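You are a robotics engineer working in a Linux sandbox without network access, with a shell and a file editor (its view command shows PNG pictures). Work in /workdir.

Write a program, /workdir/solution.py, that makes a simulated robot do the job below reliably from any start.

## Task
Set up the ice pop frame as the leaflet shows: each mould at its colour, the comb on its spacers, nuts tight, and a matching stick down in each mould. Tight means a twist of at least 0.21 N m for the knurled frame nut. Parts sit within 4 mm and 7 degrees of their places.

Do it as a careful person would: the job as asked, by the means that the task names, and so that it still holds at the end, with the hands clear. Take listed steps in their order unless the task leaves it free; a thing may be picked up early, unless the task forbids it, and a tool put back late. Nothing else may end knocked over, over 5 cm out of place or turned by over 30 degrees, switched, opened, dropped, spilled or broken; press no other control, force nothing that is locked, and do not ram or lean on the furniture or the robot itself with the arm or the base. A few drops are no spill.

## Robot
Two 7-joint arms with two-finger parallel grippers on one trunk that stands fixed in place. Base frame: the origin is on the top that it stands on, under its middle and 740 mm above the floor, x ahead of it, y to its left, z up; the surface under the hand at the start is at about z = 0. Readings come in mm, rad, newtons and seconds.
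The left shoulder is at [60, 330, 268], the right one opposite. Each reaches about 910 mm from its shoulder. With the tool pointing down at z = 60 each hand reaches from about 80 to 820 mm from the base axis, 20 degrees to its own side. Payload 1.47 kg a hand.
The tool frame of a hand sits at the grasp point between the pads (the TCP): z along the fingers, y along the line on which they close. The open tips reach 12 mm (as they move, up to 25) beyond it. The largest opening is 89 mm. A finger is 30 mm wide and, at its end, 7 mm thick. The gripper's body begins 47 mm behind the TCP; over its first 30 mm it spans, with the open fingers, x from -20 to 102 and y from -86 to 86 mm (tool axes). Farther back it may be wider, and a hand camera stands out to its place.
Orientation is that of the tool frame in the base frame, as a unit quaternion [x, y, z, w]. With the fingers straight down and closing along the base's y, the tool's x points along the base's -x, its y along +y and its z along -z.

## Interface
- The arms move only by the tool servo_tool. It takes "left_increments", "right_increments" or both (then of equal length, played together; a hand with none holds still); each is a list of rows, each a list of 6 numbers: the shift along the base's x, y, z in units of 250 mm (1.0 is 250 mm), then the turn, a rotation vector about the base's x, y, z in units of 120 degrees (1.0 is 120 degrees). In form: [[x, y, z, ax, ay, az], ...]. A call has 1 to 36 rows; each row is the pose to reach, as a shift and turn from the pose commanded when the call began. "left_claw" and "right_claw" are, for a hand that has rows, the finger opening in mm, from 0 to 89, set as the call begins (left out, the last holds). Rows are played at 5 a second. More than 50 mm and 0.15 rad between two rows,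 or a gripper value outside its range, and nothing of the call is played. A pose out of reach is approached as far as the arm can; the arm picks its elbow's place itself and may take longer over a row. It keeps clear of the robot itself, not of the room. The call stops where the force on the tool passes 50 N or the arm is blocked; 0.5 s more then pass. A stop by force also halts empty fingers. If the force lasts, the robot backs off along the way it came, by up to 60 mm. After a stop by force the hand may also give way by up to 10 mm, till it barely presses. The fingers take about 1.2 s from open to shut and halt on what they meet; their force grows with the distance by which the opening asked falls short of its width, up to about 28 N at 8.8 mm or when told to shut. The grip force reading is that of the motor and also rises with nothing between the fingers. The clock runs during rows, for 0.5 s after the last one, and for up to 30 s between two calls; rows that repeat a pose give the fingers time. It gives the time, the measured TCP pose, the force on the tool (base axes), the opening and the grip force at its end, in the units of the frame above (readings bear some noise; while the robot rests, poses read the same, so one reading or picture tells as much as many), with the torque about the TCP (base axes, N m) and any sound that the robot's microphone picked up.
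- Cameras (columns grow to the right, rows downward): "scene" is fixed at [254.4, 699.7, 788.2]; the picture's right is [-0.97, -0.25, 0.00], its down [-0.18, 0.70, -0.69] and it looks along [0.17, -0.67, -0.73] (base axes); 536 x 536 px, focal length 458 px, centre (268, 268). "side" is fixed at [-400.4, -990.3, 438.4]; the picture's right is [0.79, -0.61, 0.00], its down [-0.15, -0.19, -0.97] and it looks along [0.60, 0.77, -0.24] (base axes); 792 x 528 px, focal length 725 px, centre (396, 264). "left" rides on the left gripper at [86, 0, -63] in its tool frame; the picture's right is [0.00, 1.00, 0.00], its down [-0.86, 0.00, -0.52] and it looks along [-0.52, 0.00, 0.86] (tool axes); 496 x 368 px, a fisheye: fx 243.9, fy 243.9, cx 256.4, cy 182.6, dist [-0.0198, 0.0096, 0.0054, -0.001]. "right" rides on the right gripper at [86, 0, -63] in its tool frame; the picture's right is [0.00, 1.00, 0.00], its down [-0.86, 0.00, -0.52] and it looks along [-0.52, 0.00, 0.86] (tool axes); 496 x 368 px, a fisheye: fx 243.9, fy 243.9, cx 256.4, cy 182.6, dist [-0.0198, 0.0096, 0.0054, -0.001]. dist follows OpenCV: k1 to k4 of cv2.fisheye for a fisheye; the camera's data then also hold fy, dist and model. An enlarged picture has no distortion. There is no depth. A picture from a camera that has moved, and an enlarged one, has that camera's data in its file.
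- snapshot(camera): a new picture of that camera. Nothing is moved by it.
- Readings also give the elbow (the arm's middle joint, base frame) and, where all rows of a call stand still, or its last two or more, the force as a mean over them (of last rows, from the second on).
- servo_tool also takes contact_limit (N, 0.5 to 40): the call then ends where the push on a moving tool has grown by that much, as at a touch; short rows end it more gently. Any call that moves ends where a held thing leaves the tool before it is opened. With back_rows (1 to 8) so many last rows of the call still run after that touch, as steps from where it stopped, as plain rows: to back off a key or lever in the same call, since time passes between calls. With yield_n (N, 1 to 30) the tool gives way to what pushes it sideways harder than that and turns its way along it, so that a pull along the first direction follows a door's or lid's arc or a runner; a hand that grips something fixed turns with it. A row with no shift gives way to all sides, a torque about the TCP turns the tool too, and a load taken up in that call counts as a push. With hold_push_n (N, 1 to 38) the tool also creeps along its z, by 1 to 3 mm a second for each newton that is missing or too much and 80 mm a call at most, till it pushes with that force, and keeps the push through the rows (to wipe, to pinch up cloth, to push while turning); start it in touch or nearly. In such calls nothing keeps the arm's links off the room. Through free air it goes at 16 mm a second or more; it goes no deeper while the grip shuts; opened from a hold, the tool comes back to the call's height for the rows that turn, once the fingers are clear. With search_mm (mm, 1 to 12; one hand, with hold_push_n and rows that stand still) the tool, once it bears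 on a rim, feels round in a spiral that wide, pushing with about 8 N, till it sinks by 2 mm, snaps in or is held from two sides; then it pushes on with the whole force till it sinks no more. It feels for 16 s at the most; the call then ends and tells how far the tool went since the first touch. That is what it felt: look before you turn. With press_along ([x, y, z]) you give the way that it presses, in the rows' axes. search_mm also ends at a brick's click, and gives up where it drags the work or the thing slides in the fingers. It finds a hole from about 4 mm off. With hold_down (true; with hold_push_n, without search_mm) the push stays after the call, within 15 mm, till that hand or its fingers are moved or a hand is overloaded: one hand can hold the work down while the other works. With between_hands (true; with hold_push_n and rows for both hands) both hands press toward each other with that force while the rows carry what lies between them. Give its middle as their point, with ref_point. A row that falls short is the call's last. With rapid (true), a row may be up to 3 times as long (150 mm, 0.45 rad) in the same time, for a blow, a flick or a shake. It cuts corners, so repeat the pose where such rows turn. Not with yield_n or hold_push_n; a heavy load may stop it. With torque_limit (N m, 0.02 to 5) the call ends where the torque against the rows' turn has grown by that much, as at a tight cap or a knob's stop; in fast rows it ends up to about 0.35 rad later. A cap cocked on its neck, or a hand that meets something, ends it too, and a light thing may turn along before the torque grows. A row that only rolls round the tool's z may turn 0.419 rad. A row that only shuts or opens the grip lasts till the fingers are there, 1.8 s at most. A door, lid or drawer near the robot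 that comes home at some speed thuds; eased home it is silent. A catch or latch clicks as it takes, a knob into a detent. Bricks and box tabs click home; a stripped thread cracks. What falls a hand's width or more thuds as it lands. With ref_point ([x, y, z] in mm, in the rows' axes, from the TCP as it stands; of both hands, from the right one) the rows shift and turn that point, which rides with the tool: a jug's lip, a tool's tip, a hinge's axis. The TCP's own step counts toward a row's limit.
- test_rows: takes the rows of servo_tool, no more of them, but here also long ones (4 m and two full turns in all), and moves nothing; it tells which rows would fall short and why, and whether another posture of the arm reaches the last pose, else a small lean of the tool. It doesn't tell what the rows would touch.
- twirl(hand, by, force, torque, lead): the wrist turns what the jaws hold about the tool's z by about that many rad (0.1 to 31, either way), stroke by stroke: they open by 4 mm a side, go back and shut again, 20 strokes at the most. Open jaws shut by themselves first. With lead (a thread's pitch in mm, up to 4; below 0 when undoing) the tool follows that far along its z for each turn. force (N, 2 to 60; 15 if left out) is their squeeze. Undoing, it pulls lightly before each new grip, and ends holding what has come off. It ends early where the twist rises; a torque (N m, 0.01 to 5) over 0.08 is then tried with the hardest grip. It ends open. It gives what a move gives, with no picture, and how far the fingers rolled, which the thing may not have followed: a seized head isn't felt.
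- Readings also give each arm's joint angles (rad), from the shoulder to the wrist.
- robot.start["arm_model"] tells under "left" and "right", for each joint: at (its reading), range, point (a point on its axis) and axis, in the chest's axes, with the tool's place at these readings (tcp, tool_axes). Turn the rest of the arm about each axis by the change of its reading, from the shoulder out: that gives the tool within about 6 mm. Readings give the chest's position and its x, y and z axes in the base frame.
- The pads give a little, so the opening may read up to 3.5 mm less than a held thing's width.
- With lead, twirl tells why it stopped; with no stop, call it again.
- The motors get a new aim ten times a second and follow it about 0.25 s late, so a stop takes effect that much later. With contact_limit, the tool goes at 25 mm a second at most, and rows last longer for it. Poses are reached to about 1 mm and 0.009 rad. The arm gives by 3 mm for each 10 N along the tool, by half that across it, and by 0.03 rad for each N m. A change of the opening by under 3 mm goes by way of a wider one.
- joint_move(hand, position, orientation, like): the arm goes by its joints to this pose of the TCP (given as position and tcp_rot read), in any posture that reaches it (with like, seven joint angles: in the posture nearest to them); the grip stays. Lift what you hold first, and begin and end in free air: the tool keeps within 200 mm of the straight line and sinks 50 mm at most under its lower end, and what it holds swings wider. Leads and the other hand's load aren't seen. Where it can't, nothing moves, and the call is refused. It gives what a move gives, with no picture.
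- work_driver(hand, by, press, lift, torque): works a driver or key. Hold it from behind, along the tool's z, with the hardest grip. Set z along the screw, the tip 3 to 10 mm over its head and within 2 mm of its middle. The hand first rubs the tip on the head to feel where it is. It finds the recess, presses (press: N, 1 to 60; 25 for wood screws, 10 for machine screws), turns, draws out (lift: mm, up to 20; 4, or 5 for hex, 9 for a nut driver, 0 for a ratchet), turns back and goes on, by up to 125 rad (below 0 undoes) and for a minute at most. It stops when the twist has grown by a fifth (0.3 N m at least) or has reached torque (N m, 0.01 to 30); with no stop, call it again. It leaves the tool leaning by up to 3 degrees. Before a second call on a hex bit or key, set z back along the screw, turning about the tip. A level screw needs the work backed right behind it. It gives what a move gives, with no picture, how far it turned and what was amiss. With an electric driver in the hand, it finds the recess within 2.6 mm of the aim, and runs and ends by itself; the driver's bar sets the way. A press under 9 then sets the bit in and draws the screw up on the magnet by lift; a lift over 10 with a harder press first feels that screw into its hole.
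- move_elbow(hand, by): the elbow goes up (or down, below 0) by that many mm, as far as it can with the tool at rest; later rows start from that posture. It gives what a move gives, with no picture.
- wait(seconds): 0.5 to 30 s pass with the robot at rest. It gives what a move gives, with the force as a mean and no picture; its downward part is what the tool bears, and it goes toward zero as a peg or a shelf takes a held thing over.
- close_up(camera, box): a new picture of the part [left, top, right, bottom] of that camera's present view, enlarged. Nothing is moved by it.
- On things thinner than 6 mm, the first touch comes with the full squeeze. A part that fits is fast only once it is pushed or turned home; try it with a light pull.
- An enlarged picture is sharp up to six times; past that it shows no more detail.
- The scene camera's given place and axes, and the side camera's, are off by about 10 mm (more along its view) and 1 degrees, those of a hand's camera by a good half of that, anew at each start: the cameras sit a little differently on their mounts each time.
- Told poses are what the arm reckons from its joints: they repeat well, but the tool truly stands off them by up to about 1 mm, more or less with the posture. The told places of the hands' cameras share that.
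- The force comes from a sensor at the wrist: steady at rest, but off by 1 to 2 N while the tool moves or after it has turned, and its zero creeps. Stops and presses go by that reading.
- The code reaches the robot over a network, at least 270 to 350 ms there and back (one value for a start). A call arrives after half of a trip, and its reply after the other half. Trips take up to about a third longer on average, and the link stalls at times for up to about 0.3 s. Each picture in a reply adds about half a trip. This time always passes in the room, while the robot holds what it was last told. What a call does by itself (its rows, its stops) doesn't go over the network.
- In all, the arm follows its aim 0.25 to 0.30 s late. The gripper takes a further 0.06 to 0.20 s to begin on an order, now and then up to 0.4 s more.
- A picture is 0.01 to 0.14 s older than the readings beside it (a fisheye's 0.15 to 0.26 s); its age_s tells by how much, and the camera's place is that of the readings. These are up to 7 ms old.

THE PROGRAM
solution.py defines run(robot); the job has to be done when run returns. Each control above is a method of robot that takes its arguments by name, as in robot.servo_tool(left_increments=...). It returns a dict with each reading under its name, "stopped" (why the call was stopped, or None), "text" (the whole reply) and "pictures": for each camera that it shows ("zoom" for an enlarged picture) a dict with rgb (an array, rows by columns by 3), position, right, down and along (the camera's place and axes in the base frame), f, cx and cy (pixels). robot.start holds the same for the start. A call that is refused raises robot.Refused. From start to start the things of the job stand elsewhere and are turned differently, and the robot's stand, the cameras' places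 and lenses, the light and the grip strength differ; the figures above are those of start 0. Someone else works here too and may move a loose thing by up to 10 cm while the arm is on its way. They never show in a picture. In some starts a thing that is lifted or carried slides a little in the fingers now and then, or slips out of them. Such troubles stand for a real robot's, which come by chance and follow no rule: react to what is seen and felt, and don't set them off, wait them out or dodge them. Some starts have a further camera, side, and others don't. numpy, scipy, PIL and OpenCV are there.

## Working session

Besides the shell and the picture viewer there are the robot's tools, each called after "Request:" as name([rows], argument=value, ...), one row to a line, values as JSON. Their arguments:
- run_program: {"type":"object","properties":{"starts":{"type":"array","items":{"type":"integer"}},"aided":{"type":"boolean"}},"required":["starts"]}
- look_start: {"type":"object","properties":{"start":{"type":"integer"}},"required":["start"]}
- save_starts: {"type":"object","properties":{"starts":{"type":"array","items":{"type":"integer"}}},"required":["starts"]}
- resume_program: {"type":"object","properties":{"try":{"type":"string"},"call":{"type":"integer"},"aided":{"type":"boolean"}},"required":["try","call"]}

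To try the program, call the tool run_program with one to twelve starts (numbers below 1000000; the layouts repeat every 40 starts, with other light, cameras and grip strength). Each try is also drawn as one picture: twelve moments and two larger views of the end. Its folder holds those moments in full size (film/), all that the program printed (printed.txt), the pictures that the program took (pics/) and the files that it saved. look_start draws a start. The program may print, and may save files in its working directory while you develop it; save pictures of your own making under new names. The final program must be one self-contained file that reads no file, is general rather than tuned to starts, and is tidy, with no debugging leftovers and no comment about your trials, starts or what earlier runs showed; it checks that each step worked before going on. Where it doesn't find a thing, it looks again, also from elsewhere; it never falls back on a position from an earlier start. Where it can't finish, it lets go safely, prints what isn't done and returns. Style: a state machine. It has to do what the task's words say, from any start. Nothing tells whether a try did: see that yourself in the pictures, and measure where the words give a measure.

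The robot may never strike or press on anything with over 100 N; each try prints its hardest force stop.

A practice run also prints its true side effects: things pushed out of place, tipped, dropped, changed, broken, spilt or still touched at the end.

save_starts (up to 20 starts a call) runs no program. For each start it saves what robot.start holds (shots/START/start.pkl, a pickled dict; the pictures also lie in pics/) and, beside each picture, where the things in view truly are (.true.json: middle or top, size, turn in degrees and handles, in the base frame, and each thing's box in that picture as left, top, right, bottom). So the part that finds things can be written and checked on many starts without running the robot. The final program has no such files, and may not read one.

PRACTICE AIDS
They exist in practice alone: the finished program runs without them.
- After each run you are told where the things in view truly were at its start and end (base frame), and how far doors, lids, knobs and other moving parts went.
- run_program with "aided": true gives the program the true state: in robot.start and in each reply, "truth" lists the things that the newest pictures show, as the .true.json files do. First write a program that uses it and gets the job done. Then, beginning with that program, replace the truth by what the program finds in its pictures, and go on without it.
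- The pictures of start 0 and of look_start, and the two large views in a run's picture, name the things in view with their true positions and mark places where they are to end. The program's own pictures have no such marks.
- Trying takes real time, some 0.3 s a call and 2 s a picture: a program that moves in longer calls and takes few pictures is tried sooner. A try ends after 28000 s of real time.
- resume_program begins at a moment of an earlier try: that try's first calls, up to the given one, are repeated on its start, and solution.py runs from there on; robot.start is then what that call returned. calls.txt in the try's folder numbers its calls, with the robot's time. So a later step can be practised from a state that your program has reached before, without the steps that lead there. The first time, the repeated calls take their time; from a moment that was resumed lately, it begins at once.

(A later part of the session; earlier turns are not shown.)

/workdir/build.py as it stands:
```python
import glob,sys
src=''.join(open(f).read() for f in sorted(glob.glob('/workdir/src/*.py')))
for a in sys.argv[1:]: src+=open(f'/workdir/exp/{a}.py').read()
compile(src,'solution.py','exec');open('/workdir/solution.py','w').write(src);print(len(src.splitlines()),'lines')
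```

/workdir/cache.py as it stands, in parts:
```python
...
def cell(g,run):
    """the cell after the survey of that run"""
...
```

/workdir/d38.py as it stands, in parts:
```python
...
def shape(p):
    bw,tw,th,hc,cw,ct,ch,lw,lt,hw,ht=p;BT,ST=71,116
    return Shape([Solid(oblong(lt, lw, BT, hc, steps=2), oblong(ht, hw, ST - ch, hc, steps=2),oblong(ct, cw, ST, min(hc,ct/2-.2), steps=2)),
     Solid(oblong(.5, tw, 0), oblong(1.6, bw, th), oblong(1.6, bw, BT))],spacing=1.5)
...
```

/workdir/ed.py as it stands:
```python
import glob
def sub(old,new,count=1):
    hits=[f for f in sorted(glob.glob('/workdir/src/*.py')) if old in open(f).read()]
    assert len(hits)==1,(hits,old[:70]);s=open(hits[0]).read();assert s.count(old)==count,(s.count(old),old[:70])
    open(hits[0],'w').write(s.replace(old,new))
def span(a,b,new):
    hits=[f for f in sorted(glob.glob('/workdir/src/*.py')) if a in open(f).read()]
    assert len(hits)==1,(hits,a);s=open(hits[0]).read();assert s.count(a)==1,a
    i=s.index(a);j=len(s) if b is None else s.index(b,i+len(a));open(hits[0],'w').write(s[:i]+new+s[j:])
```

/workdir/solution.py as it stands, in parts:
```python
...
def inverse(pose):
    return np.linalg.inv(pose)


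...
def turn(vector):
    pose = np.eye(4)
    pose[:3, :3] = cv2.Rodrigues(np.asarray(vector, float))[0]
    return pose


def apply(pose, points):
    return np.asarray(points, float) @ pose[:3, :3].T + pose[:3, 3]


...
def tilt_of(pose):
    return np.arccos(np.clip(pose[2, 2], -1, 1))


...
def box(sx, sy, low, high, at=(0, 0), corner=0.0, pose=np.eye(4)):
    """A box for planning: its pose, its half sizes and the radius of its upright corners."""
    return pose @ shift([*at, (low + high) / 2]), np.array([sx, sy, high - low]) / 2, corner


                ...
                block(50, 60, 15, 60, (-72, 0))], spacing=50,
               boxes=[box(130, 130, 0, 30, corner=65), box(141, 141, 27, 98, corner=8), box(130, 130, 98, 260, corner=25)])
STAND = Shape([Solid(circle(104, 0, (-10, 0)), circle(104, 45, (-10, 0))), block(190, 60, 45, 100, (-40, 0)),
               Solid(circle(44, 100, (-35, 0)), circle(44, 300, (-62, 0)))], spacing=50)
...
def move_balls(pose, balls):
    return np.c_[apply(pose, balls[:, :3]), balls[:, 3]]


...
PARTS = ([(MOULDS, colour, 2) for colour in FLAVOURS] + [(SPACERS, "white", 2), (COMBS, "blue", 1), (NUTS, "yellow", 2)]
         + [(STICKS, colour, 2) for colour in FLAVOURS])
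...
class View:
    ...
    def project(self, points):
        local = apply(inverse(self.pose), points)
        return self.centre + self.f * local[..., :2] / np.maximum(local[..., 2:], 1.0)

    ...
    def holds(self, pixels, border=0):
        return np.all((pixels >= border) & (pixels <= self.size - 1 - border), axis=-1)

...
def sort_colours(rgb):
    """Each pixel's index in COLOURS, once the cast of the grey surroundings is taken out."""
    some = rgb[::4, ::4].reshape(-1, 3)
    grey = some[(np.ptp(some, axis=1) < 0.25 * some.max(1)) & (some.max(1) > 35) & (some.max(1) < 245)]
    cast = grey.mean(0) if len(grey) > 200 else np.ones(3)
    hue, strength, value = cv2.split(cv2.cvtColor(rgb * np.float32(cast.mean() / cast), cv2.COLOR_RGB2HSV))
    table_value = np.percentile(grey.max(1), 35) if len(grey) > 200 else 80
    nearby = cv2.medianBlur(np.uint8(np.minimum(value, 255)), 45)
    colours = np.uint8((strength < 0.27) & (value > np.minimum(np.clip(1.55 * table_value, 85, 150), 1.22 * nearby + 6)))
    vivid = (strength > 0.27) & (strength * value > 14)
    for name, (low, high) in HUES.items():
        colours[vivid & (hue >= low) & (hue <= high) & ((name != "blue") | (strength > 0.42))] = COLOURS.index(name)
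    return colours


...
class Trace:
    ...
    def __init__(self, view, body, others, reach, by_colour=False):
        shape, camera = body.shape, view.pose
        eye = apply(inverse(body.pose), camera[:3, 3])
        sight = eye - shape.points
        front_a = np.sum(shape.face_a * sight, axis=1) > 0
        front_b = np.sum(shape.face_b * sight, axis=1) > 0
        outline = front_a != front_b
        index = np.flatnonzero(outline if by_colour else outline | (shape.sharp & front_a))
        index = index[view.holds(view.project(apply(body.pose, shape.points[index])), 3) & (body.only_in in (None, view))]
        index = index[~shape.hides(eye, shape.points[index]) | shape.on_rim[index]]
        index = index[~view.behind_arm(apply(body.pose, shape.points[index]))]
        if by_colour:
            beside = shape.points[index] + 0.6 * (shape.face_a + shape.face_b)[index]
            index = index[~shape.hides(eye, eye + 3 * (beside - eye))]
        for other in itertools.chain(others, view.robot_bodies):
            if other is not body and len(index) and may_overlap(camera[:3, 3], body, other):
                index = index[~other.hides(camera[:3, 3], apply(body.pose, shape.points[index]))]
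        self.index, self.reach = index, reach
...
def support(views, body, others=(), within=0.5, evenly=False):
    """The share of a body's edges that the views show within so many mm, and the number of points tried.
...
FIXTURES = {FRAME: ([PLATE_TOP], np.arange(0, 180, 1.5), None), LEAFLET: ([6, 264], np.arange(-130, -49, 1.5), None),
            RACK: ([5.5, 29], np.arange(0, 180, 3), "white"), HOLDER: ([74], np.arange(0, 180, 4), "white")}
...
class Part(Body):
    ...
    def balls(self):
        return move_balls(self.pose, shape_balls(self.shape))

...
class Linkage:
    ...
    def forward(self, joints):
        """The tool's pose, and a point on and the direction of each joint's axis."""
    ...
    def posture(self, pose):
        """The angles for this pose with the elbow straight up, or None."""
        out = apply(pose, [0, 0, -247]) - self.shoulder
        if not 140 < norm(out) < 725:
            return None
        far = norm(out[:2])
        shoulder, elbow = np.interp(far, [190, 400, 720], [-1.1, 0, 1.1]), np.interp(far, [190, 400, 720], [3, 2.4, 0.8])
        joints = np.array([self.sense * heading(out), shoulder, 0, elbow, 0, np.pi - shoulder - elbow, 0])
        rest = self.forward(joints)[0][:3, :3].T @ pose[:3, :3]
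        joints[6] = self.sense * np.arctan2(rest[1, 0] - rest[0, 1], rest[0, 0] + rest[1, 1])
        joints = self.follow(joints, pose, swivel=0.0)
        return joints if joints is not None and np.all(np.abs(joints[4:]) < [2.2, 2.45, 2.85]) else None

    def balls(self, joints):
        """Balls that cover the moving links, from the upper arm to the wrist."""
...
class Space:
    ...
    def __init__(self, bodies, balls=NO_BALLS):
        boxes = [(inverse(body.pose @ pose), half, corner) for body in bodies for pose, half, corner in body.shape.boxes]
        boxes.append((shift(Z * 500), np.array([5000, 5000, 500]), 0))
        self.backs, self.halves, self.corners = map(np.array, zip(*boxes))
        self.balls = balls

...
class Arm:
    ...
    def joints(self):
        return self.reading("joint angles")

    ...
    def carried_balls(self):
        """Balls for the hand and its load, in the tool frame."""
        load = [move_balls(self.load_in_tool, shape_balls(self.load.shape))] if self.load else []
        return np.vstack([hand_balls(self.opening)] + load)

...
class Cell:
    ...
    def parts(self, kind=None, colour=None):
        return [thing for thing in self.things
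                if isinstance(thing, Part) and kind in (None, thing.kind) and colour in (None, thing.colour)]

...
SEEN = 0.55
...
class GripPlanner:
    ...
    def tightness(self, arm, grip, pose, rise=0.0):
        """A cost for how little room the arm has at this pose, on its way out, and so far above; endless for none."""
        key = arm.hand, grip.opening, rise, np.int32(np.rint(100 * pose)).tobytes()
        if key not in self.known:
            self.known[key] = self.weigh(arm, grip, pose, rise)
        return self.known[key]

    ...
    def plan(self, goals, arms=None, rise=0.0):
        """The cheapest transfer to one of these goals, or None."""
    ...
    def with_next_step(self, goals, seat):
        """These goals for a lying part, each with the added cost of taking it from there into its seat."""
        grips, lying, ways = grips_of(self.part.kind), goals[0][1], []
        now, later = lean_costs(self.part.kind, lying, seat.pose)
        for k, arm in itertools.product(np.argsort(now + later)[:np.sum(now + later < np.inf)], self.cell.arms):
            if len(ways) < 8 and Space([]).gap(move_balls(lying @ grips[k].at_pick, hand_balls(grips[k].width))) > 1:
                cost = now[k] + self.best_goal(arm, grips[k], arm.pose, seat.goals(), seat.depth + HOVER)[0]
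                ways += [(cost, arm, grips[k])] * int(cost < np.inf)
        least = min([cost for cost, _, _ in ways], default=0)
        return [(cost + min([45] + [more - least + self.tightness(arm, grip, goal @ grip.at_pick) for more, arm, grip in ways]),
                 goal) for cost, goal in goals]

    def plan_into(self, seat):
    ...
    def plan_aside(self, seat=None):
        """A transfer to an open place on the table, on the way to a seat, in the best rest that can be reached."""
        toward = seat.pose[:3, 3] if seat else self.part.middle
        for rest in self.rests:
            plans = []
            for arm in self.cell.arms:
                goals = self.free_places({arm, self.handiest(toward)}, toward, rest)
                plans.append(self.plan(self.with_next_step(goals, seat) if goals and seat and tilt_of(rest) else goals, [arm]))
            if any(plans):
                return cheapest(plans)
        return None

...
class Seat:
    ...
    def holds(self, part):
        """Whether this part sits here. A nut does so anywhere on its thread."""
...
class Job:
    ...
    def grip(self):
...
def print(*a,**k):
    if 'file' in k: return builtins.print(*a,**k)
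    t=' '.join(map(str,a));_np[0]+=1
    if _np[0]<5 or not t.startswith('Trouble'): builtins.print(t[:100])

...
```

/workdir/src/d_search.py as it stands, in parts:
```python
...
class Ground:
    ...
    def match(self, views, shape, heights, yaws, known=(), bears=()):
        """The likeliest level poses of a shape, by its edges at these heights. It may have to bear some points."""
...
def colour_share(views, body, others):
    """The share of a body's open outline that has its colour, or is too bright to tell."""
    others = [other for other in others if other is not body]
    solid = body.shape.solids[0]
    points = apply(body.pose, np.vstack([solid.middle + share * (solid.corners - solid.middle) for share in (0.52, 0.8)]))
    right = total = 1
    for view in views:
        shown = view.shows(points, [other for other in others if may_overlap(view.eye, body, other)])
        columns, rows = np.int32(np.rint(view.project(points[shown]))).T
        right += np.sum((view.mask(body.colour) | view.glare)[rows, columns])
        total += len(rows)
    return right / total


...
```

```bash
cd /workdir && sed -n 69,400p src/f_motion.py
```

```text
class Arm:
    """One arm with its hand and camera."""

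    def __init__(self, cell, hand):
        self.cell, self.hand = cell, hand
        chest = shift(cell.readings["chest position"])
        chest[:3, :3] = np.transpose(cell.readings["chest axes"])
        self.linkage = Linkage(cell.readings["arm_model"][hand], chest)
        self.lens = cell.readings["pictures"][hand]
        self.mount = Mount()
        self.load = self.load_in_tool = None
        self.aim = self.pose

    def reading(self, name):
        return np.array(self.cell.readings[f"{self.hand}_{name}"], float)

    @property
    def pose(self):
        pose = shift(self.reading("position"))
        pose[:3, :3] = Rotation.from_quat(self.reading("tcp_rot")).as_matrix()
        return pose

    @property
    def joints(self):
        return self.reading("joint angles")

    @property
    def opening(self):
        return float(np.clip(self.reading("gripper_width"), 0, OPEN))

    @property
    def other(self):
        return next(arm for arm in self.cell.arms if arm is not self)

    @property
    def is_gripping(self):
        return self.opening > 1.5 and self.reading("gripper_force") > 8

    def carried_balls(self):
        """Balls for the hand and its load, in the tool frame."""
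        load = [move_balls(self.load_in_tool, shape_balls(self.load.shape))] if self.load else []
        return np.vstack([hand_balls(self.opening)] + load)

    def balls(self, joints):
        return np.vstack([self.linkage.balls(joints), move_balls(self.linkage.forward(joints)[0], self.carried_balls())])

    def shared_space(self):
        """The room, with the other arm in it as it stands."""
        return self.cell.space(self.load, balls=self.other.balls(self.other.joints) + [0, 0, 0, 10])

    def gap(self, space, joints, carried):
        """How far the arm, with these balls at its tool, is from the room and from its own upper links."""
        links, carried = self.linkage.balls(joints), move_balls(self.linkage.forward(joints)[0], carried)
        folded = min(ball_gaps(carried, links[:9]).min() - 15, 200 * (2.62 - joints[5]))
        return min(space.gap(carried), space.gap(links[3:], 40) - 10, folded)

    def swing(self, pose):
        """The bearing of the wrist from the shoulder, and the heading of the camera's side, for a pose."""
        bearing = heading(pose[:3, 3] - 250 * pose[:3, 2] - self.linkage.shoulder)
        return np.array([bearing, bearing + wrap(heading(pose[:3, 1]) + np.pi / 2 - bearing)])

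    def effort(self, goal, start=None):
        """About how many seconds a move to this pose takes; more to reach backward, or behind the stand."""
        start = self.pose if start is None else start
        swing = self.swing(goal)
        seconds = max(*np.abs(swing - self.swing(start)) * [2.2, 1.5], norm(goal[:3, 3] - start[:3, 3]) / 200)
        inward = -np.sign(self.linkage.shoulder[1]) * swing[0]
        return seconds + 6 * max(0, abs(inward) - 1.4) + 30 * max(0, inward - 1.6)

    def picture(self, point=None, width=None, slope=1.0):
        """A view that is so many mm wide about a point, or else a wide one whose borders lie at that slope."""
        size, f = np.array(self.lens["rgb"].shape[1::-1]), self.lens["f"]
        centre = np.array([self.lens["cx"], 0.0])
        if point is not None:
            local = apply(inverse(self.pose @ CAMERA @ self.mount.pose), point)
            centre += [0, self.lens["cy"]] + f * np.arctan2(norm(local[:2]), local[2]) * unit(local[:2])
            slope = min(slope, width / 2 / norm(local))
        half = min(f * np.arctan(np.sqrt(2) * slope) / np.sqrt(2), size[1] / 2)
        centre = np.clip(centre, half, size - half)
        reply = self.cell.call("close_up", camera=self.hand, box=[int(v) for v in (*(centre - half), *(centre + half))])
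        picture = reply["pictures"]["zoom"]
        tool = camera_pose(picture) @ inverse(CAMERA)
        hand = [Body(shape, tool @ pose) for shape in (FINGER, KNUCKLE) for pose in finger_poses(self.opening)]
        balls = np.vstack([self.linkage.balls(self.joints), self.other.balls(self.other.joints), STAND_BALLS[9:]])
        return View(picture, self.mount, hand + [Body(PALM, tool)] + self.cell.trunk, balls)

    def picture_of(self, part):
        return self.picture(part.bulk, 600 if part.kind is COMBS else 170, slope=1.4)

    def rows(self, poses):
        start = self.aim
        rows = [[*(pose[:3, 3] - start[:3, 3]) / 250, *turn_between(start, pose) / (120 * DEG)] for pose in poses]
        return {f"{self.hand}_increments": np.array(rows).tolist()}

    def one_call(self, poses):
        """As many of these poses as one call can take."""
        start = self.pose
        return list(itertools.takewhile(lambda pose: norm(turn_between(start, pose)) < 3.0, poses[:34]))

    def play(self, poses, claw=None, **options):
        """Takes the tool through these poses. Returns why it was stopped, or None."""
        if claw is not None:
            options[f"{self.hand}_claw"] = float(claw)
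        stopped = self.cell.call("servo_tool", **self.rows(poses), **options)["stopped"]
        off = norm(self.pose[:3, 3] - poses[-1][:3, 3]) > 2.5 or norm(turn_between(self.pose, poses[-1])) > 0.02
        self.aim = blend(poses[-1], self.pose, 1.0 if stopped or off else 0.2)
        if self.load and not self.is_gripping:
            self.cell.call("wait", seconds=1.5)
        if self.load and ("left the tool" in (stopped or "") or not self.is_gripping):
            raise Trouble(f"the {self.load} slipped out of the fingers")
        return stopped

    def grip_to(self, opening):
        self.play([self.aim], opening)

    def can_reach(self, poses):
        return "fall short" not in self.cell.call("test_rows", **self.rows(poses))["text"]

    def confirm(self, poses):
        if not self.can_reach(poses):
            raise NoWay(f"the {self.hand} hand would fall short")

    def move(self, poses):
        """Plays poses through free air, and makes sure that the last one was reached."""
        stopped = self.play(poses)
        if stopped or norm(self.pose[:3, 3] - poses[-1][:3, 3]) > 8 or norm(turn_between(self.pose, poses[-1])) > 0.06:
            raise Trouble(stopped or f"the {self.hand} hand fell short")

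    def lift_clear(self):
        """Lifts the load clear of what is round it, and returns whether it came free.

        It goes straight up or the way that the hand came. A lying stick may first be drawn out from under things.
        """
        space, start = self.cell.space(self.load), self.aim
        balls, hand = self.load.balls(), move_balls(start, hand_balls(self.opening))
        outs = [np.zeros(3)]
        if self.load.kind is STICKS and tilt_of(self.load.pose) > 1:
            outs += [far * self.load.pose[:3, 2] + Z * 1.5 for far in range(15, 130, 15)]
        ways = []
        for out, (cost, rise) in itertools.product(outs, ((0, Z), (30, -start[:3, 2]))):
            knots = [shift(step) @ start for step in (outs[0], out, out + space.way_out(balls + [*out, 0], rise))]
            for pose in between(*knots[:2], 4) + between(*knots[1:], 4):
                gaps = [space.gap(moved + (pose - start)[:, 3], floor=False) for moved in (balls, hand)]
                cost += 0.3 + max(0, -gaps[0]) + 10 * max(0, 1 - gaps[1])
            ways.append((cost, between(*knots[:2], 20) + between(*knots[1:], 20)))
        ways = [way for _, way in sorted(ways, key=lambda option: option[0])]
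        caught = self.play(next(filter(self.can_reach, ways), ways[0]), contact_limit=8)
        if caught:
            self.play(between(self.aim, start, 20), contact_limit=12)
        return not caught

    def back_out(self):
        """Lets go, and draws the hand back from whatever is near it."""
        if self.is_gripping or self.opening < 1.5:
            self.grip_to(min(self.opening + 8, OPEN))
        if self.pose[2, 3] < 220:
            self.play(between(self.aim, self.aim @ shift(-Z * 50)), contact_limit=10)

    def raised(self, joints, z):
        """The angles with the tool at height z, drawn in or let out as far as the arm's reach needs."""
        pose = self.linkage.forward(joints)[0]
        out = unit((pose[:3, 3] - self.linkage.shoulder) * [1, 1, 0])
        for stretch in (0, -50, 50, -130):
            angles = self.linkage.follow(joints, shift(Z * (z - pose[2, 3]) + out * stretch) @ pose, swivel=0.0)
            if angles is not None:
                return angles
        return joints

    def stations(self, knots):
        """Joint angles along straight lines between these knots, half a row apart, with a rest at each knot."""
        path = []
        for start, end in zip(knots, knots[1:]):
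            poses = [self.linkage.forward(joints)[0] for joints in np.linspace(start, end, 9)]
            rows = np.cumsum([0] + [max(norm(b[:3, 3] - a[:3, 3]) / 42, norm(turn_between(a, b)) / 0.128, 1e-6)
                                    for a, b in zip(poses, poses[1:])])
            if rows[-1] > 0.03:
                shares = np.interp(np.linspace(0, rows[-1], 2 * int(rows[-1]) + 3), rows, np.linspace(0, 1, 9))
                path += [start + share * (end - start) for share in shares[1:]] + [end, end]
        return path[:-2] or [knots[-1]] * 2

    def route(self, end, space):
        """The best way to these joint angles, straight or up, over and down, or None."""
        start, carried = self.joints, self.carried_balls()
        least = min(4, *[self.gap(space, joints, carried) for joints in (start, end)]) - 0.7
        top = max(self.linkage.forward(joints)[0][2, 3] for joints in (start, end))
        best, best_cost = None, np.inf
        for rise in (None, 0, 35, 80, 140, 220):
            knots = [start, end] if rise is None else [start, *[self.raised(q, top + rise) for q in (start, end)], end]
            path = self.stations(knots)
            cost = len(path)
            for joints in path:
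                gap = self.gap(space, joints, carried) if cost < best_cost else -np.inf
                cost += np.square(max(0, 26 - gap) / 7) if gap > least else np.inf
            if cost < best_cost:
                best, best_cost = path, cost
        return best

    def detour(self, end, space):
        """A way to these joint angles round whatever is in between, with ample room if possible, or None."""
        return self.grow_way(end, space, 25) or self.grow_way(end, space, 12)

    def grow_way(self, end, space, room):
        """A way that keeps this much room, grown at random from both of its ends, or None."""
        start, carried, dice = self.linkage.posture(self.pose), self.carried_balls(), np.random.default_rng(0)
        ends = np.array([self.joints if start is None else start, end])
        least = np.array([self.gap(space, joints, carried) - 1 for joints in ends])

        def is_free(joints):
            out = (self.linkage.forward(joints)[1][4] - self.linkage.shoulder) @ turn(Z * self.linkage.sense * joints[0])[:3, 0]
            needed = min(room, *(least + 25 * np.abs(joints - ends).max(1)))
            return out > 75 and self.gap(space, joints, carried) > needed

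        def is_open(a, b):
            return all(map(is_free, np.linspace(b, a, 2 + int(np.abs((a - b) * JOINT_LEVERS).sum() / 25))[:-1]))

        trees = [[[joints]] for joints in ends]
        for _ in range(400):
            target = dice.uniform([ends[:, 0].min() - 0.6, -1.1, 0, 0.8, 0, -0.5, -2.8],
                                  [ends[:, 0].max() + 0.6, 0.8, 0, 2.8, 0, 0.5, 2.8])
            target[5] += np.pi - target[1] - target[3]
            reached = []
            for tree in sorted(trees, key=len):
                chain = min(tree, key=lambda chain: norm((chain[-1] - target) * JOINT_LEVERS))
                if not reached:
                    target = chain[-1] + (target - chain[-1]) * min(1, 120 / norm((target - chain[-1]) * JOINT_LEVERS))
                if not is_open(chain[-1], target):
                    break
                tree.append(chain + [target])
                reached.append(tree)
            if len(reached) == 2:
                rest, knots = trees[0][-1][1:] + trees[1][-1][-2::-1], [ends[0]]
                while rest:
                    skip = next((k for k in range(len(rest) - 1, 0, -1) if is_open(knots[-1], rest[k])), 0)
                    knots, rest = knots + [rest[skip]], rest[skip + 1:]
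                return self.stations(knots)
        return None

    def drive(self, path, goal, onward=()):
        """Follows a route. Where the elbow would stray too far from it, the arm first takes the planned posture."""
        rows = [(joints, self.linkage.forward(joints)[0]) for joints in path[1:-1:2]] + [(path[-1], goal)]
        space = self.shared_space()
        while rows:
            usable = max(1, self.rows_in_posture(space, rows))
            poses = self.one_call([pose for _, pose in rows[:usable]])
            if len(poses) > 3:
                self.confirm(poses)
            self.move(poses)
            planned, rows = rows[len(poses) - 1][0], rows[len(poses):]
            ahead = rows[:6] or [(self.linkage.follow(planned, pose, swivel=0.0), pose) for pose in onward]
            if self.rows_in_posture(space, ahead) < len(ahead):
                self.take_posture(planned, poses[-1])

    def take_posture(self, joints, pose):
        """Goes over to these joint angles for the same pose, or failing that lifts the elbow out of harm's way."""
        try:
            self.cell.call("joint_move", hand=self.hand, position=pose[:3, 3].tolist(), like=joints.tolist(),
                           orientation=Rotation.from_matrix(pose[:3, :3]).as_quat().tolist())
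        except Trouble:
            self.cell.call("move_elbow", hand=self.hand, by=300)
        self.aim = self.pose

    def rows_in_posture(self, space, rows):
        """How many of these rows the arm can take with its links close enough to the planned ones."""
        joints = self.joints
        for count, (planned, pose) in enumerate(rows):
            joints = self.linkage.follow(joints, pose)
            if joints is None or planned is None:
                return count
            links = self.linkage.balls(joints)[3:]
            off = norm(links - self.linkage.balls(planned)[3:]).max()
            if off > 230 or (off > 30 and space.gap(links) < 22) or abs(joints[2]) > max(1.3, abs(planned[2]) + 0.5):
                return count
        return len(rows)

    def travel(self, goal, opening=None, onward=(), later=()):
        """Goes to a pose in free air, from which the onward poses can be reached.

        The other arm makes way for these and for the later poses. The fingers close to the opening before the
        way, or open to it after it.
        """
        if opening and opening < self.opening - 1:
            self.grip_to(opening)
        end, space = self.linkage.posture(goal), self.cell.space(self.load)
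        path = None if end is None else self.route(end, space) or self.detour(end, space)
        if not path:
            raise NoWay(f"no free way for the {self.hand} arm")
        postures = path[::-2] + [self.linkage.follow(end, pose) for pose in [*onward, shift(Z * 40) @ goal]]
        postures += map(self.linkage.posture, later)
        self.other.make_way(np.vstack([self.balls(joints) for joints in postures if joints is not None]))
        self.drive(path, goal, onward)
        if opening and opening > self.opening + 1:
            self.grip_to(opening)
        if onward:
            self.confirm(onward)

    def gap_to(self, joints, swept):
        """How far the arm is from the balls that the other one sweeps. Its shoulder can't leave, and needs less room."""
        gaps = ball_gaps(self.balls(joints), swept)
        return min(gaps[3:].min(), 1.5 * gaps[:3].min())

    def make_way(self, swept):
        """Parks the arm clear of these balls, and well away from the work, unless it is clear already."""
        if self.gap_to(self.joints, swept) > 45:
            return
        space = self.shared_space()
        roll = np.clip(self.joints[6], -2.5, 2.5)
        postures = [np.array([bearing, shoulder, 0, elbow, 0, np.pi - shoulder - elbow, roll])
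                    for bearing in np.arange(-160, 161, 20) * DEG
                    for shoulder, elbow in ((-0.5, 2.35), (0.0, 1.9), (0.3, 1.2), (-0.7, 1.9))]
        work = swept[:, :3].mean(0)
        postures.sort(key=lambda joints: np.abs(joints - self.joints).max()
                      - min(norm(self.linkage.forward(joints)[0][:3, 3] - work), 750) / 280)
        parkings = [(joints, self.gap_to(joints, swept)) for joints in postures
                    if self.gap(space, joints, self.carried_balls()) > 15]
        parkings.sort(key=lambda pair: -min(pair[1], 100) // 10)
        for way, count in ((self.route, 12), (self.detour, 2)):
            for joints, gap in parkings[:count]:
                if gap > 25 and (path := way(joints, space)):
                    with contextlib.suppress(NoWay):
                        self.drive(path, self.linkage.forward(joints)[0])
                        if self.gap_to(self.joints, swept) < min(gap - 5, 60):
                            self.take_posture(joints, self.aim)
                        return
        raise NoWay(f"the {self.hand} arm can't make way")
```

```bash
cd /workdir && cat src/h_lookout.py; awk 'length>120 {print FILENAME": "FNR": "length}' src/*.py
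```

```text
# ---------------------------------------------------------------- looking

SEEN = 0.55


class Lookout:
    """Keeps the cell's knowledge of the things up to date."""

    def __init__(self, cell):
        self.cell = cell

    def look(self, points, far, views, arms=None, pitches=(28,), width=None):
        """Adds the most telling new view of these points to the views."""
        arm = self.cell.go_to_see(points, far, views, arms, pitches)
        views.append(arm.picture(np.mean(points, axis=0), width) if width else arm.picture())
        views[-1].robot_bodies += [Body(arm.load.shape, arm.load.pose) for arm in self.cell.arms if arm.load]

    def first_looks(self):
        """Lifts each hand where it is and tips its camera down, to find the table and with it the wall."""
        cell, views = self.cell, []
        balls = np.vstack([arm.balls(arm.linkage.told) for arm in cell.arms] + [STAND_BALLS[:3]])
        for arm in sorted(cell.arms, key=lambda arm: -arm.pose[2, 3]):
            goal = arm.pose @ about(Z * -200, Y * (25 * DEG - np.arcsin(arm.pose[2, 0])))
            goal[2, 3] = 400
            arm.move(between(arm.pose, goal))
            views.append(arm.picture(slope=1.4))
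        fixed = [View(picture, Mount(), (), balls) for name, picture in cell.robot.start["pictures"].items()
                 if name not in HANDS]
        cell.table = find_table(views + fixed, [arm.linkage.shoulder for arm in cell.arms])
        return views

    def survey(self):
        """Finds how the cameras sit on the hands, and every thing on the table. Returns the labels' colours."""
        cell, frame = self.cell, None
        views = [] if cell.table else self.first_looks()
        for count in (9, 11, 13, 15):
            while len(views) < count:
                self.look(cell.table_points(), 470, views)
            for arm in cell.arms:
                shift_mount(arm.mount, views)
            if comb := find_part(views, COMBS, "blue", Ground(cell.table.pose, TABLE_SIZE, 5.0), [], 0):
                fit(views, [Freedom(comb, ON_TABLE)], [], (12, 8, 5, 3), True, self.mount_freedoms(0.1))
                if frame := find_fixture(views, FRAME, cell.table, [comb]):
                    break
        else:
            raise Trouble("the frame or the comb wasn't found")
        cell.frame, cell.things = frame, [frame, comb]
        self.calibrate(views, (4, 3, 2, 2))
        comb.refit(views, cell.things)
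        self.find_missing(views)
        near = self.near_views()
        views += near
        self.calibrate(views, (6, 4))
        labels = self.read_labels(views)
        self.calibrate(views, (4, 3, 2, 2))
        if any(support([view for view in near if view.mount is one.mount], frame, cell.things)[0] < SEEN for one in near):
            raise Trouble("the frame isn't where it was")
        for thing in cell.things:
            fit(views, [thing.freedom() if isinstance(thing, Part) else Freedom(thing, ON_TABLE)], cell.things, (3, 2))
        self.search(views)
        return labels

    def near_views(self):
        """Views of the frame from near by, with each camera and from several sides."""
        near, points = [], apply(self.cell.frame.pose, [[x, 0, PLATE_TOP] for x in SLOTS])
        for arm in self.cell.arms:
            own = []
            with contextlib.suppress(NoWay):
                for pitches in ((0,), (25, -15), (0,)):
                    self.look(points, 230, own, [arm], pitches)
            near += own
        return near

    def mount_freedoms(self, spread):
        """Lets each camera turn about its hand's TCP, and shift by about so many mm."""
        return [Freedom(arm.mount, (spread, spread, 2 * spread, 0.7, 0.7, 0.7), shift(inverse(CAMERA)[:3, 3]))
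                for arm in self.cell.arms]

    def calibrate(self, views, reaches):
        """Fits both camera mounts closely, to views of the frame, the comb and their own fingers."""
        cell = self.cell
        free = [Freedom(body, ON_TABLE) for body in [cell.frame] + cell.parts(COMBS)]
        free += [Freedom(finger, (0.2, 0.2, 0.2, 0, 0, 0)) for view in views[-6:] for finger in view.fingers]
        fit(views, free, cell.things, reaches, mounts=self.mount_freedoms(1.5))

    def read_labels(self, views):
        """Turns the known frame so that its labels are on its -y side, and returns their colours."""
        frame = self.cell.frame
        patch = np.array([[x, -47, z] for x in np.linspace(-17, 17, 6) for z in (58, 62, 72, 76)])
        for _ in range(6):
            readings = []
            for pose in (frame.pose, frame.pose @ turn(Z * np.pi)):
                votes = np.zeros((len(SLOTS), len(COLOURS)))
                for view, (k, x) in itertools.product(views, enumerate(SLOTS)):
                    points = apply(pose, patch + X * x)
                    if unit(view.eye - points[0]) @ pose[:3, 1] < -0.2:
                        shown = view.shows(points, [thing for thing in self.cell.things if thing is not frame])
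                        columns, rows = np.int32(np.rint(view.project(points[shown]))).T
                        votes[k] += np.bincount(view.colours[rows, columns], minlength=len(COLOURS))
                readings.append((votes[:, [COLOURS.index(colour) for colour in FLAVOURS]], pose))
            votes, frame.pose = max(readings, key=lambda reading: reading[0].sum())
            labels = [FLAVOURS[k] for k in votes.argmax(1)]
            if sorted(labels) == sorted(2 * FLAVOURS) and np.all(votes.max(1) > 8 + 0.6 * votes.sum(1)):
                return labels
            sides = [[x, y, 66] for x in SLOTS for y in (-49, 49)]
            self.look(apply(frame.pose, sides), 300, views, pitches=(-15,))
        raise Trouble("the frame's labels can't be read")

    def missing(self):
        shapes = [thing.shape for thing in self.cell.things]
        return ([shape for shape in FIXTURES if shape not in shapes],
                [(kind, colour) for kind, colour, count in PARTS for _ in range(count - len(self.cell.parts(kind, colour)))])

    def find_missing(self, views):
        """Adds to the known things whichever of the missing ones these views show."""
        cell = self.cell
        fixtures, parts = self.missing()
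        for shape in fixtures:
            cell.things += filter(None, [find_fixture(views, shape, cell.table, cell.things)])
        ground = Ground(cell.table.pose, TABLE_SIZE, 5.0)
        for kind, colour in parts:
            cell.things += filter(None, [self.find(views, kind, colour, ground)])

    def find(self, views, kind, colour, ground):
        """A part of this kind and colour that wasn't known, in a seat or else over this ground, or None."""
        things = self.cell.things
        for seat in self.cell.seats:
            part = Part(kind, colour, seat.pose)
            if seat.holds(part) and not any(map(seat.holds, self.cell.parts())):
                share = min(part.refit(views, things), colour_share(views, part, things))
                shown = support(views, part, things)[1] / len(part.shape.points)
                if share > 0.7 and shown > 0.08 and seat.holds(part):
                    return part
        return find_part(views, kind, colour, ground, things)

    def search(self, views, *first_rounds):
        """Looks from more and more places, as long as a part is missing. Each round has its points and distance."""
        for points, far in [*first_rounds] + [(self.cell.table_points(), far) for far in (400, 330, 330, 330, 280)]:
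            self.find_missing(views)
            if not self.missing()[1]:
                return
            with contextlib.suppress(NoWay):
                for _ in range(3):
                    self.look(points, far, views)
        self.find_missing(views)

    def rescan(self, point):
        """Looks anew around a point, forgets what is no longer where it was, and finds it again."""
        cell, views = self.cell, []
        for _ in range(3):
            self.look(circle(200, 20, point[:2], 6).tolist() + [[*point[:2], 20]], 370, views)
        self.follow_frame(views)
        self.find_missing(views)
        for thing in [thing for thing in cell.things if thing is not cell.frame and self.doubts(views, thing)]:
            cell.things.remove(thing)
            if thing.shape in FIXTURES:
                cell.things.append(find_fixture(views, thing.shape, cell.table, cell.things, 0.65) or thing)
        self.search(views, (circle(80, 20, point[:2], 6), 300))

    def study(self, part):
        """Finds from near by how a part lies, or that it isn't there."""
        cell, views = self.cell, []
        size = 130 + 2 * part.shape.radius
        for pitches in ((28, 0), (0,), (0, -15)):
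            try:
                self.look([part.bulk], 150 + size / 2, views, pitches=pitches, width=size)
            except NoWay:
                self.look([part.bulk], 270 + size / 2, views, pitches=(28, 0), width=size)
        self.fit_frame(views)
        cell.things.remove(part)
        ground = Ground(flat(*part.bulk[:2], 0), (size, size), 3.0)
        found = self.find(views, part.kind, part.colour, ground)
        if found:
            found.studied = True
            cell.things.append(found)

    def doubts(self, views, thing, within=2.5):
        """Whether these views should show a good deal of a thing, and don't. A spacer stays on its stud."""
        others = self.cell.things
        share, tried = support(views, thing, others, within)
        if tried < 0.12 * len(thing.shape.points) or (thing in self.cell.riders and thing.kind is SPACERS):
            return False
        return share < 0.5 or (thing.colour not in (None, "white") and colour_share(views, thing, others) < 0.35)

    def check_around(self, view, point):
        """Makes sure that the things near a point are where they were."""
        things = self.cell.things
        for thing in (thing for thing in things if thing.shape is not LEAFLET):
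            if norm(thing.middle - point) < thing.shape.radius + 70 and self.doubts([view], thing, within=4):
                raise Trouble(f"something has changed around {np.round(thing.middle)}")

    def fit_frame(self, views, ends_hidden=False):
        """Fits the frame, with what sits in it. Returns whether these views bear it out."""
        cell, frame = self.cell, self.cell.frame
        group = [frame] + cell.riders
        before, start = [thing.pose for thing in group], frame.pose
        spread = 0 if ends_hidden else 4, 4, 0.3, 0, 0, 2
        for reach in (0, 8):
            frame.pose = shift(-Z * start[2, 3]) @ start
            if reach:
                slide(views, frame, cell.things, reach)
            for rider in group[1:]:
                rider.pose = frame.pose @ inverse(start) @ rider.pose
            fit(views, [Freedom(frame, spread, frame.pose, group[1:])], cell.things, (6, 3, 2))
            shares, counts = np.array([support(views, thing, cell.things, within=0.8) for thing in group]).T
            if shares @ counts >= SEEN * counts.sum():
                return True
            for thing, pose in zip(group, before):
                thing.pose = pose
        return False

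    def follow_frame(self, views):
        """Finds the frame again if it has been moved, and takes what sits in it along."""
        cell, frame = self.cell, self.cell.frame
        for _ in range(4):
            if self.fit_frame(views):
                return
            for _ in range(2):
                self.look(apply(frame.pose, oblong(450, 200, 40)), 420, views)
            found = find_fixture(views, FRAME, cell.table, [], least_share=0.3)
            if found:
                half_turn = turn(Z * np.pi * (found.pose[:3, 0] @ frame.pose[:3, 0] < 0))
                change = found.pose @ half_turn @ inverse(frame.pose)
                for thing in [frame] + cell.riders:
                    thing.pose = change @ thing.pose
        raise Trouble("the frame wasn't found again")

    def fit_load(self, arm, views, roll=0.3):
        """Finds how the load sits between the fingers, where it may have slid along the pads and turned on them.

        Its distance from the camera shows least, so that is left as it was unless the picture speaks against it.
        """
        part, others, start = arm.load, self.cell.things, arm.load.pose
        pads = arm.pose @ shift(Z * (tip_reach(arm.opening) - 7))
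        sight = pads @ turn(Y * -46 * DEG)
        guesses = [(0, 0, 0.1, 0, 0.12), (0, 0, 2, 0, 0.04)]
        for skew in (0, 5) if part.kind is MOULDS else (0,):
            guesses += [(angle, 16, 2, skew, -skew / 60) for angle in (0, 7, -7, 15, -15, 25, -25)]
        results = []
        for angle, span, freedom, skew, bonus in guesses:
            part.pose = about(pads[:3, 3], pads[:3, 1] * angle * DEG) @ start
            spread = 3, 0.5, freedom, roll + skew, 0.3 + 2 * freedom, 0.3 + skew
            if span:
                slide(views, part, others, span, (pads[:3, 0], pads[:3, 2]))
            slide(views, part, others, 2.5, (sight[:3, 0], sight[:3, 1]))
            fit(views, [Freedom(part, spread, sight)], others, (10 + 2 * skew, 6 + skew, 3 + skew // 2, 2, 2))
            slip = norm(apply(part.pose @ inverse(start), pads[:3, 3]) - pads[:3, 3])
            results.append((support(views, part, others, 0.4, evenly=True)[0] + bonus - (slip / 60) ** 2, part.pose))
            if len(results) > 1 and max(share for share, _ in results) > 0.88 - 0.03 * skew:
                break
        share, pose = max(results, key=lambda pair: pair[0])
        part.pose = pose if share > 0.5 else start
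        arm.load_in_tool = inverse(arm.pose) @ part.pose
        return share > 0.5
src/b_models.py: 83: 123
src/c_vision.py: 124: 121
src/c_vision.py: 149: 122
src/d_search.py: 96: 122
src/e_arm.py: 49: 121
src/f_motion.py: 44: 121
src/f_motion.py: 114: 121
src/f_motion.py: 278: 128
src/f_motion.py: 366: 121
src/h_lookout.py: 58: 122
src/h_lookout.py: 114: 125
src/i_grasp.py: 255: 128
src/i_grasp.py: 290: 127
```

```bash
cd /workdir && python3 - <<'E'
from ed import *
sub("""boxes=[box(130, 130, 0, 30, corner=65), box(141, 141, 27, 98, corner=8), box(130, 130, 98, 260, corner=25)])""",
"""boxes=[box(130, 130, 0, 30, corner=65), box(141, 141, 27, 98, corner=8),
                      box(130, 130, 98, 260, corner=25)])""")
sub("""    colours = np.uint8((strength < 0.27) & (value > np.minimum(np.clip(1.55 * table_value, 85, 150), 1.22 * nearby + 6)))
""","""    light = value > np.minimum(np.clip(1.55 * table_value, 85, 150), 1.22 * nearby + 6)
    colours = np.uint8(light & (strength < 0.27))
""")
sub("""        index = index[view.holds(view.project(apply(body.pose, shape.points[index])), 3) & (body.only_in in (None, view))]
""","""        is_there = body.only_in in (None, view)
        index = index[view.holds(view.project(apply(body.pose, shape.points[index])), 3) & is_there]
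""")
sub("""        shoulder, elbow = np.interp(far, [190, 400, 720], [-1.1, 0, 1.1]), np.interp(far, [190, 400, 720], [3, 2.4, 0.8])
""","""        shoulder, elbow = (np.interp(far, [190, 400, 720], angles) for angles in ([-1.1, 0, 1.1], [3, 2.4, 0.8]))
""")
sub("""        boxes = [(inverse(body.pose @ pose), half, corner) for body in bodies for pose, half, corner in body.shape.boxes]
""","""        boxes = [(inverse(body.pose @ pose), *sizes) for body in bodies for pose, *sizes in body.shape.boxes]
""")
sub("""        return np.vstack([self.linkage.balls(joints), move_balls(self.linkage.forward(joints)[0], self.carried_balls())])
""","""        tool = self.linkage.forward(joints)[0]
        return np.vstack([self.linkage.balls(joints), move_balls(tool, self.carried_balls())])
""")
sub("""            out = (self.linkage.forward(joints)[1][4] - self.linkage.shoulder) @ turn(Z * self.linkage.sense * joints[0])[:3, 0]
""","""            ahead = turn(Z * self.linkage.sense * joints[0])[:3, 0]
            out = (self.linkage.forward(joints)[1][4] - self.linkage.shoulder) @ ahead
""")
sub("How far the arm is from the balls that the other one sweeps. Its shoulder can't leave, and needs less room.","How far the arm is from the balls that the other one sweeps. Its shoulder can't leave, so less will do.")
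sub("""        if any(support([view for view in near if view.mount is one.mount], frame, cell.things)[0] < SEEN for one in near):
""","""        by_camera = [[view for view in near if view.mount is arm.mount] for arm in cell.arms]
        if any(own and support(own, frame, cell.things)[0] < SEEN for own in by_camera):
""")
sub("""        return ([shape for shape in FIXTURES if shape not in shapes],
                [(kind, colour) for kind, colour, count in PARTS for _ in range(count - len(self.cell.parts(kind, colour)))])
""","""        parts = [(kind, colour) for kind, colour, count in PARTS
                 for _ in range(count - len(self.cell.parts(kind, colour)))]
        return [shape for shape in FIXTURES if shape not in shapes], parts
""")
sub("""        return [(cost + min([45] + [more - least + self.tightness(arm, grip, goal @ grip.at_pick) for more, arm, grip in ways]),
                 goal) for cost, goal in goals]
""","""
        def added(goal):
            costs = [cost - least + self.tightness(arm, grip, goal @ grip.at_pick) for cost, arm, grip in ways]
            return min([45] + costs)

        return [(cost + added(goal), goal) for cost, goal in goals]
""")
sub("""                plans.append(self.plan(self.with_next_step(goals, seat) if goals and seat and tilt_of(rest) else goals, [arm]))
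""","""                if goals and seat and tilt_of(rest):
                    goals = self.with_next_step(goals, seat)
                plans.append(self.plan(goals, [arm]))
""")
E
awk 'length>120 {print FILENAME": "FNR": "length}' src/*.py
python3 build.py && python3 - <<'E'
import ast,re,collections
s=open('/workdir/solution.py').read();t=ast.parse(s)
words=collections.Counter(re.findall(r'[A-Za-z_]\w*',s))
names=set()
for n in ast.walk(t):
    if isinstance(n,(ast.FunctionDef,ast.ClassDef)): names.add(n.name)
    if isinstance(n,ast.Name) and isinstance(n.ctx,ast.Store): names.add(n.id)
    if isinstance(n,ast.Attribute) and isinstance(n.ctx,ast.Store): names.add(n.attr)
print('once:',[n for n in names if words[n]==1])
loads={n.attr for n in ast.walk(t) if isinstance(n,ast.Attribute) and isinstance(n.ctx,ast.Load)}
print('attr never read',{n.attr for n in ast.walk(t) if isinstance(n,ast.Attribute) and isinstance(n.ctx,ast.Store)}-loads)
for f in ast.walk(t):
    if isinstance(f,ast.FunctionDef):
        st={n.id for n in ast.walk(f) if isinstance(n,ast.Name) and isinstance(n.ctx,ast.Store)}|{a.arg for a in f.args.args}
        ld={n.id for n in ast.walk(f) if isinstance(n,ast.Name) and isinstance(n.ctx,ast.Load)}
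        if u:=st-ld-{'_','self'}: print(f.name,u)
E
python3 build.py logtail trace
```

```text
src/d_search.py: 96: 122
2452 lines
once: []
attr never read set()
2534 lines
```

Request:
run_program(starts=[372,380])

```text
start 372: the program ran to its end; ended at 1047 s after 458 calls; force stops 0; side effects: none; picture: runs/046_start372/film.png
truly, at the start (base frame, mm): ice pop frame middle [378.0, -40.0, 65.0], turned -90.0 degrees; orange pop mould middle [572.0, 181.0, 42.0], turned 126.0 degrees; pink pop mould middle [306.0, 169.0, 44.0], turned 145.0 degrees; green pop mould middle [341.0, 428.0, 13.0], turned 50.0 degrees; orange pop mould middle [303.0, 284.0, 50.0], turned -92.0 degrees; green pop mould middle [473.0, 170.0, 42.0], turned 132.0 degrees; pink pop mould middle [483.0, 337.0, 42.0], turned 25.0 degrees; orange pop stick middle [349.0, -376.0, 62.0], turned -97.0 degrees; pink pop stick middle [415.0, -335.0, 62.0], turned -97.0 degrees; green pop stick middle [409.0, -383.0, 62.0], turned -97.0 degrees; orange pop stick middle [421.0, -288.0, 62.0], turned -97.0 degrees; green pop stick middle [361.0, -280.0, 62.0], turned -97.0 degrees; pink pop stick middle [355.0, -328.0, 62.0], turned -97.0 degrees; stick comb middle [260.0, -36.0, 6.0], turned -90.0 degrees; spacer middle [106.0, 51.0, 11.0], turned 14.0 degrees; spacer middle [107.0, -231.0, 11.0], turned 87.0 degrees
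truly, at the end (base frame, mm): ice pop frame middle [378.0, -40.0, 65.0], turned -90.0 degrees; orange pop mould middle [379.0, -65.0, 52.0], turned 91.0 degrees; pink pop mould middle [380.0, -160.0, 52.0], turned 90.0 degrees; green pop mould middle [379.0, -17.0, 52.0], turned -90.0 degrees; orange pop mould middle [378.0, 80.0, 52.0], turned -89.0 degrees; green pop mould middle [380.0, -112.0, 52.0], turned 90.0 degrees; pink pop mould middle [378.0, 32.0, 52.0], turned 91.0 degrees; orange pop stick middle [379.0, -63.0, 96.0], turned -90.0 degrees; pink pop stick middle [379.0, -160.0, 96.0], turned -90.0 degrees; green pop stick middle [379.0, -111.0, 96.0], turned -90.0 degrees; orange pop stick middle [378.0, 80.0, 96.0], turned -90.0 degrees; green pop stick middle [378.0, -15.0, 96.0], turned -90.0 degrees; pink pop stick middle [378.0, 33.0, 96.0], turned -90.0 degrees; stick comb middle [378.0, -39.0, 108.0], turned -90.0 degrees; spacer middle [378.0, 130.0, 91.0], turned -44.0 degrees; spacer middle [380.0, -210.0, 91.0], turned 132.0 degrees
The frame is set up.
t 1046.6 calls 458

start 380: the program ran to its end; ended at 1066 s after 453 calls; force stops 0; side effects: none; picture: runs/046_start380/film.png
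truly, at the start (base frame, mm): ice pop frame middle [392.0, 84.0, 65.0], turned -84.0 degrees; orange pop mould middle [403.0, 385.0, 50.0], turned -90.0 degrees; pink pop mould middle [317.0, 325.0, 50.0], turned -90.0 degrees; green pop mould middle [255.0, 557.0, 42.0], turned -5.0 degrees; orange pop mould middle [317.0, 385.0, 50.0], turned -90.0 degrees; green pop mould middle [533.0, 286.0, 42.0], turned 50.0 degrees; pink pop mould middle [416.0, 536.0, 42.0], turned -83.0 degrees; orange pop stick middle [220.0, -295.0, 62.0], turned -91.0 degrees; pink pop stick middle [281.0, -248.0, 62.0], turned -91.0 degrees; green pop stick middle [280.0, -296.0, 62.0], turned -91.0 degrees; orange pop stick middle [282.0, -200.0, 62.0], turned -91.0 degrees; green pop stick middle [222.0, -199.0, 62.0], turned -91.0 degrees; pink pop stick middle [221.0, -247.0, 62.0], turned -91.0 degrees; stick comb middle [257.0, 36.0, 6.0], turned -79.0 degrees; spacer middle [168.0, 223.0, 11.0], turned 4.0 degrees; spacer middle [158.0, -74.0, 11.0], turned 82.0 degrees
truly, at the end (base frame, mm): ice pop frame middle [391.0, 84.0, 65.0], turned -84.0 degrees; orange pop mould middle [395.0, 61.0, 52.0], turned -85.0 degrees; pink pop mould middle [404.0, -36.0, 52.0], turned -85.0 degrees; green pop mould middle [391.0, 108.0, 52.0], turned -84.0 degrees; orange pop mould middle [381.0, 203.0, 52.0], turned -84.0 degrees; green pop mould middle [400.0, 12.0, 52.0], turned 96.0 degrees; pink pop mould middle [385.0, 155.0, 52.0], turned -84.0 degrees; orange pop stick middle [395.0, 61.0, 96.0], turned -84.0 degrees; pink pop stick middle [404.0, -34.0, 96.0], turned -84.0 degrees; green pop stick middle [400.0, 14.0, 96.0], turned -84.0 degrees; orange pop stick middle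 [381.0, 205.0, 96.0], turned -84.0 degrees; green pop stick middle [390.0, 108.0, 96.0], turned -85.0 degrees; pink pop stick middle [385.0, 156.0, 96.0], turned -85.0 degrees; stick comb middle [393.0, 85.0, 108.0], turned -84.0 degrees; spacer middle [375.0, 254.0, 91.0], turned -30.0 degrees; spacer middle [409.0, -85.0, 91.0], turned 86.0 degrees
The frame is set up.
t 1065.3 calls 453
```

```bash
cd /workdir && python3 - <<'E'
from ed import *
sub("""    points = apply(body.pose, np.vstack([solid.middle + share * (solid.corners - solid.middle) for share in (0.52, 0.8)]))
""","""    inside = [solid.middle + share * (solid.corners - solid.middle) for share in (0.52, 0.8)]
    points = apply(body.pose, np.vstack(inside))
""")
import os,re,collections
c=collections.defaultdict(list)
for d in sorted(os.listdir('runs')):
    m=re.match(r'(\d+)_start(\d+)$',d)
    if m and int(m[1]) in (39,40,43,44,46): c[int(m[2])%40].append(int(m[1]))
print({k:c[k] for k in range(40)})
E
ls runs/046_start372; python3 build.py logtail trace
```

```text
{0: [39], 1: [39], 2: [39], 3: [], 4: [40], 5: [39], 6: [], 7: [39, 44], 8: [40, 44], 9: [39, 40], 10: [40, 44], 11: [40], 12: [40, 46], 13: [40], 14: [], 15: [], 16: [44], 17: [], 18: [], 19: [], 20: [40, 44, 46], 21: [44], 22: [], 23: [], 24: [], 25: [40, 44], 26: [40], 27: [40], 28: [39], 29: [40], 30: [43], 31: [44], 32: [39], 33: [39, 43], 34: [44], 35: [44], 36: [39], 37: [39], 38: [44], 39: [39, 44]}
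calls.txt
film
film.png
log.pkl
notes.txt
pics
printed.txt
solution.py
states.pkl
2535 lines
```

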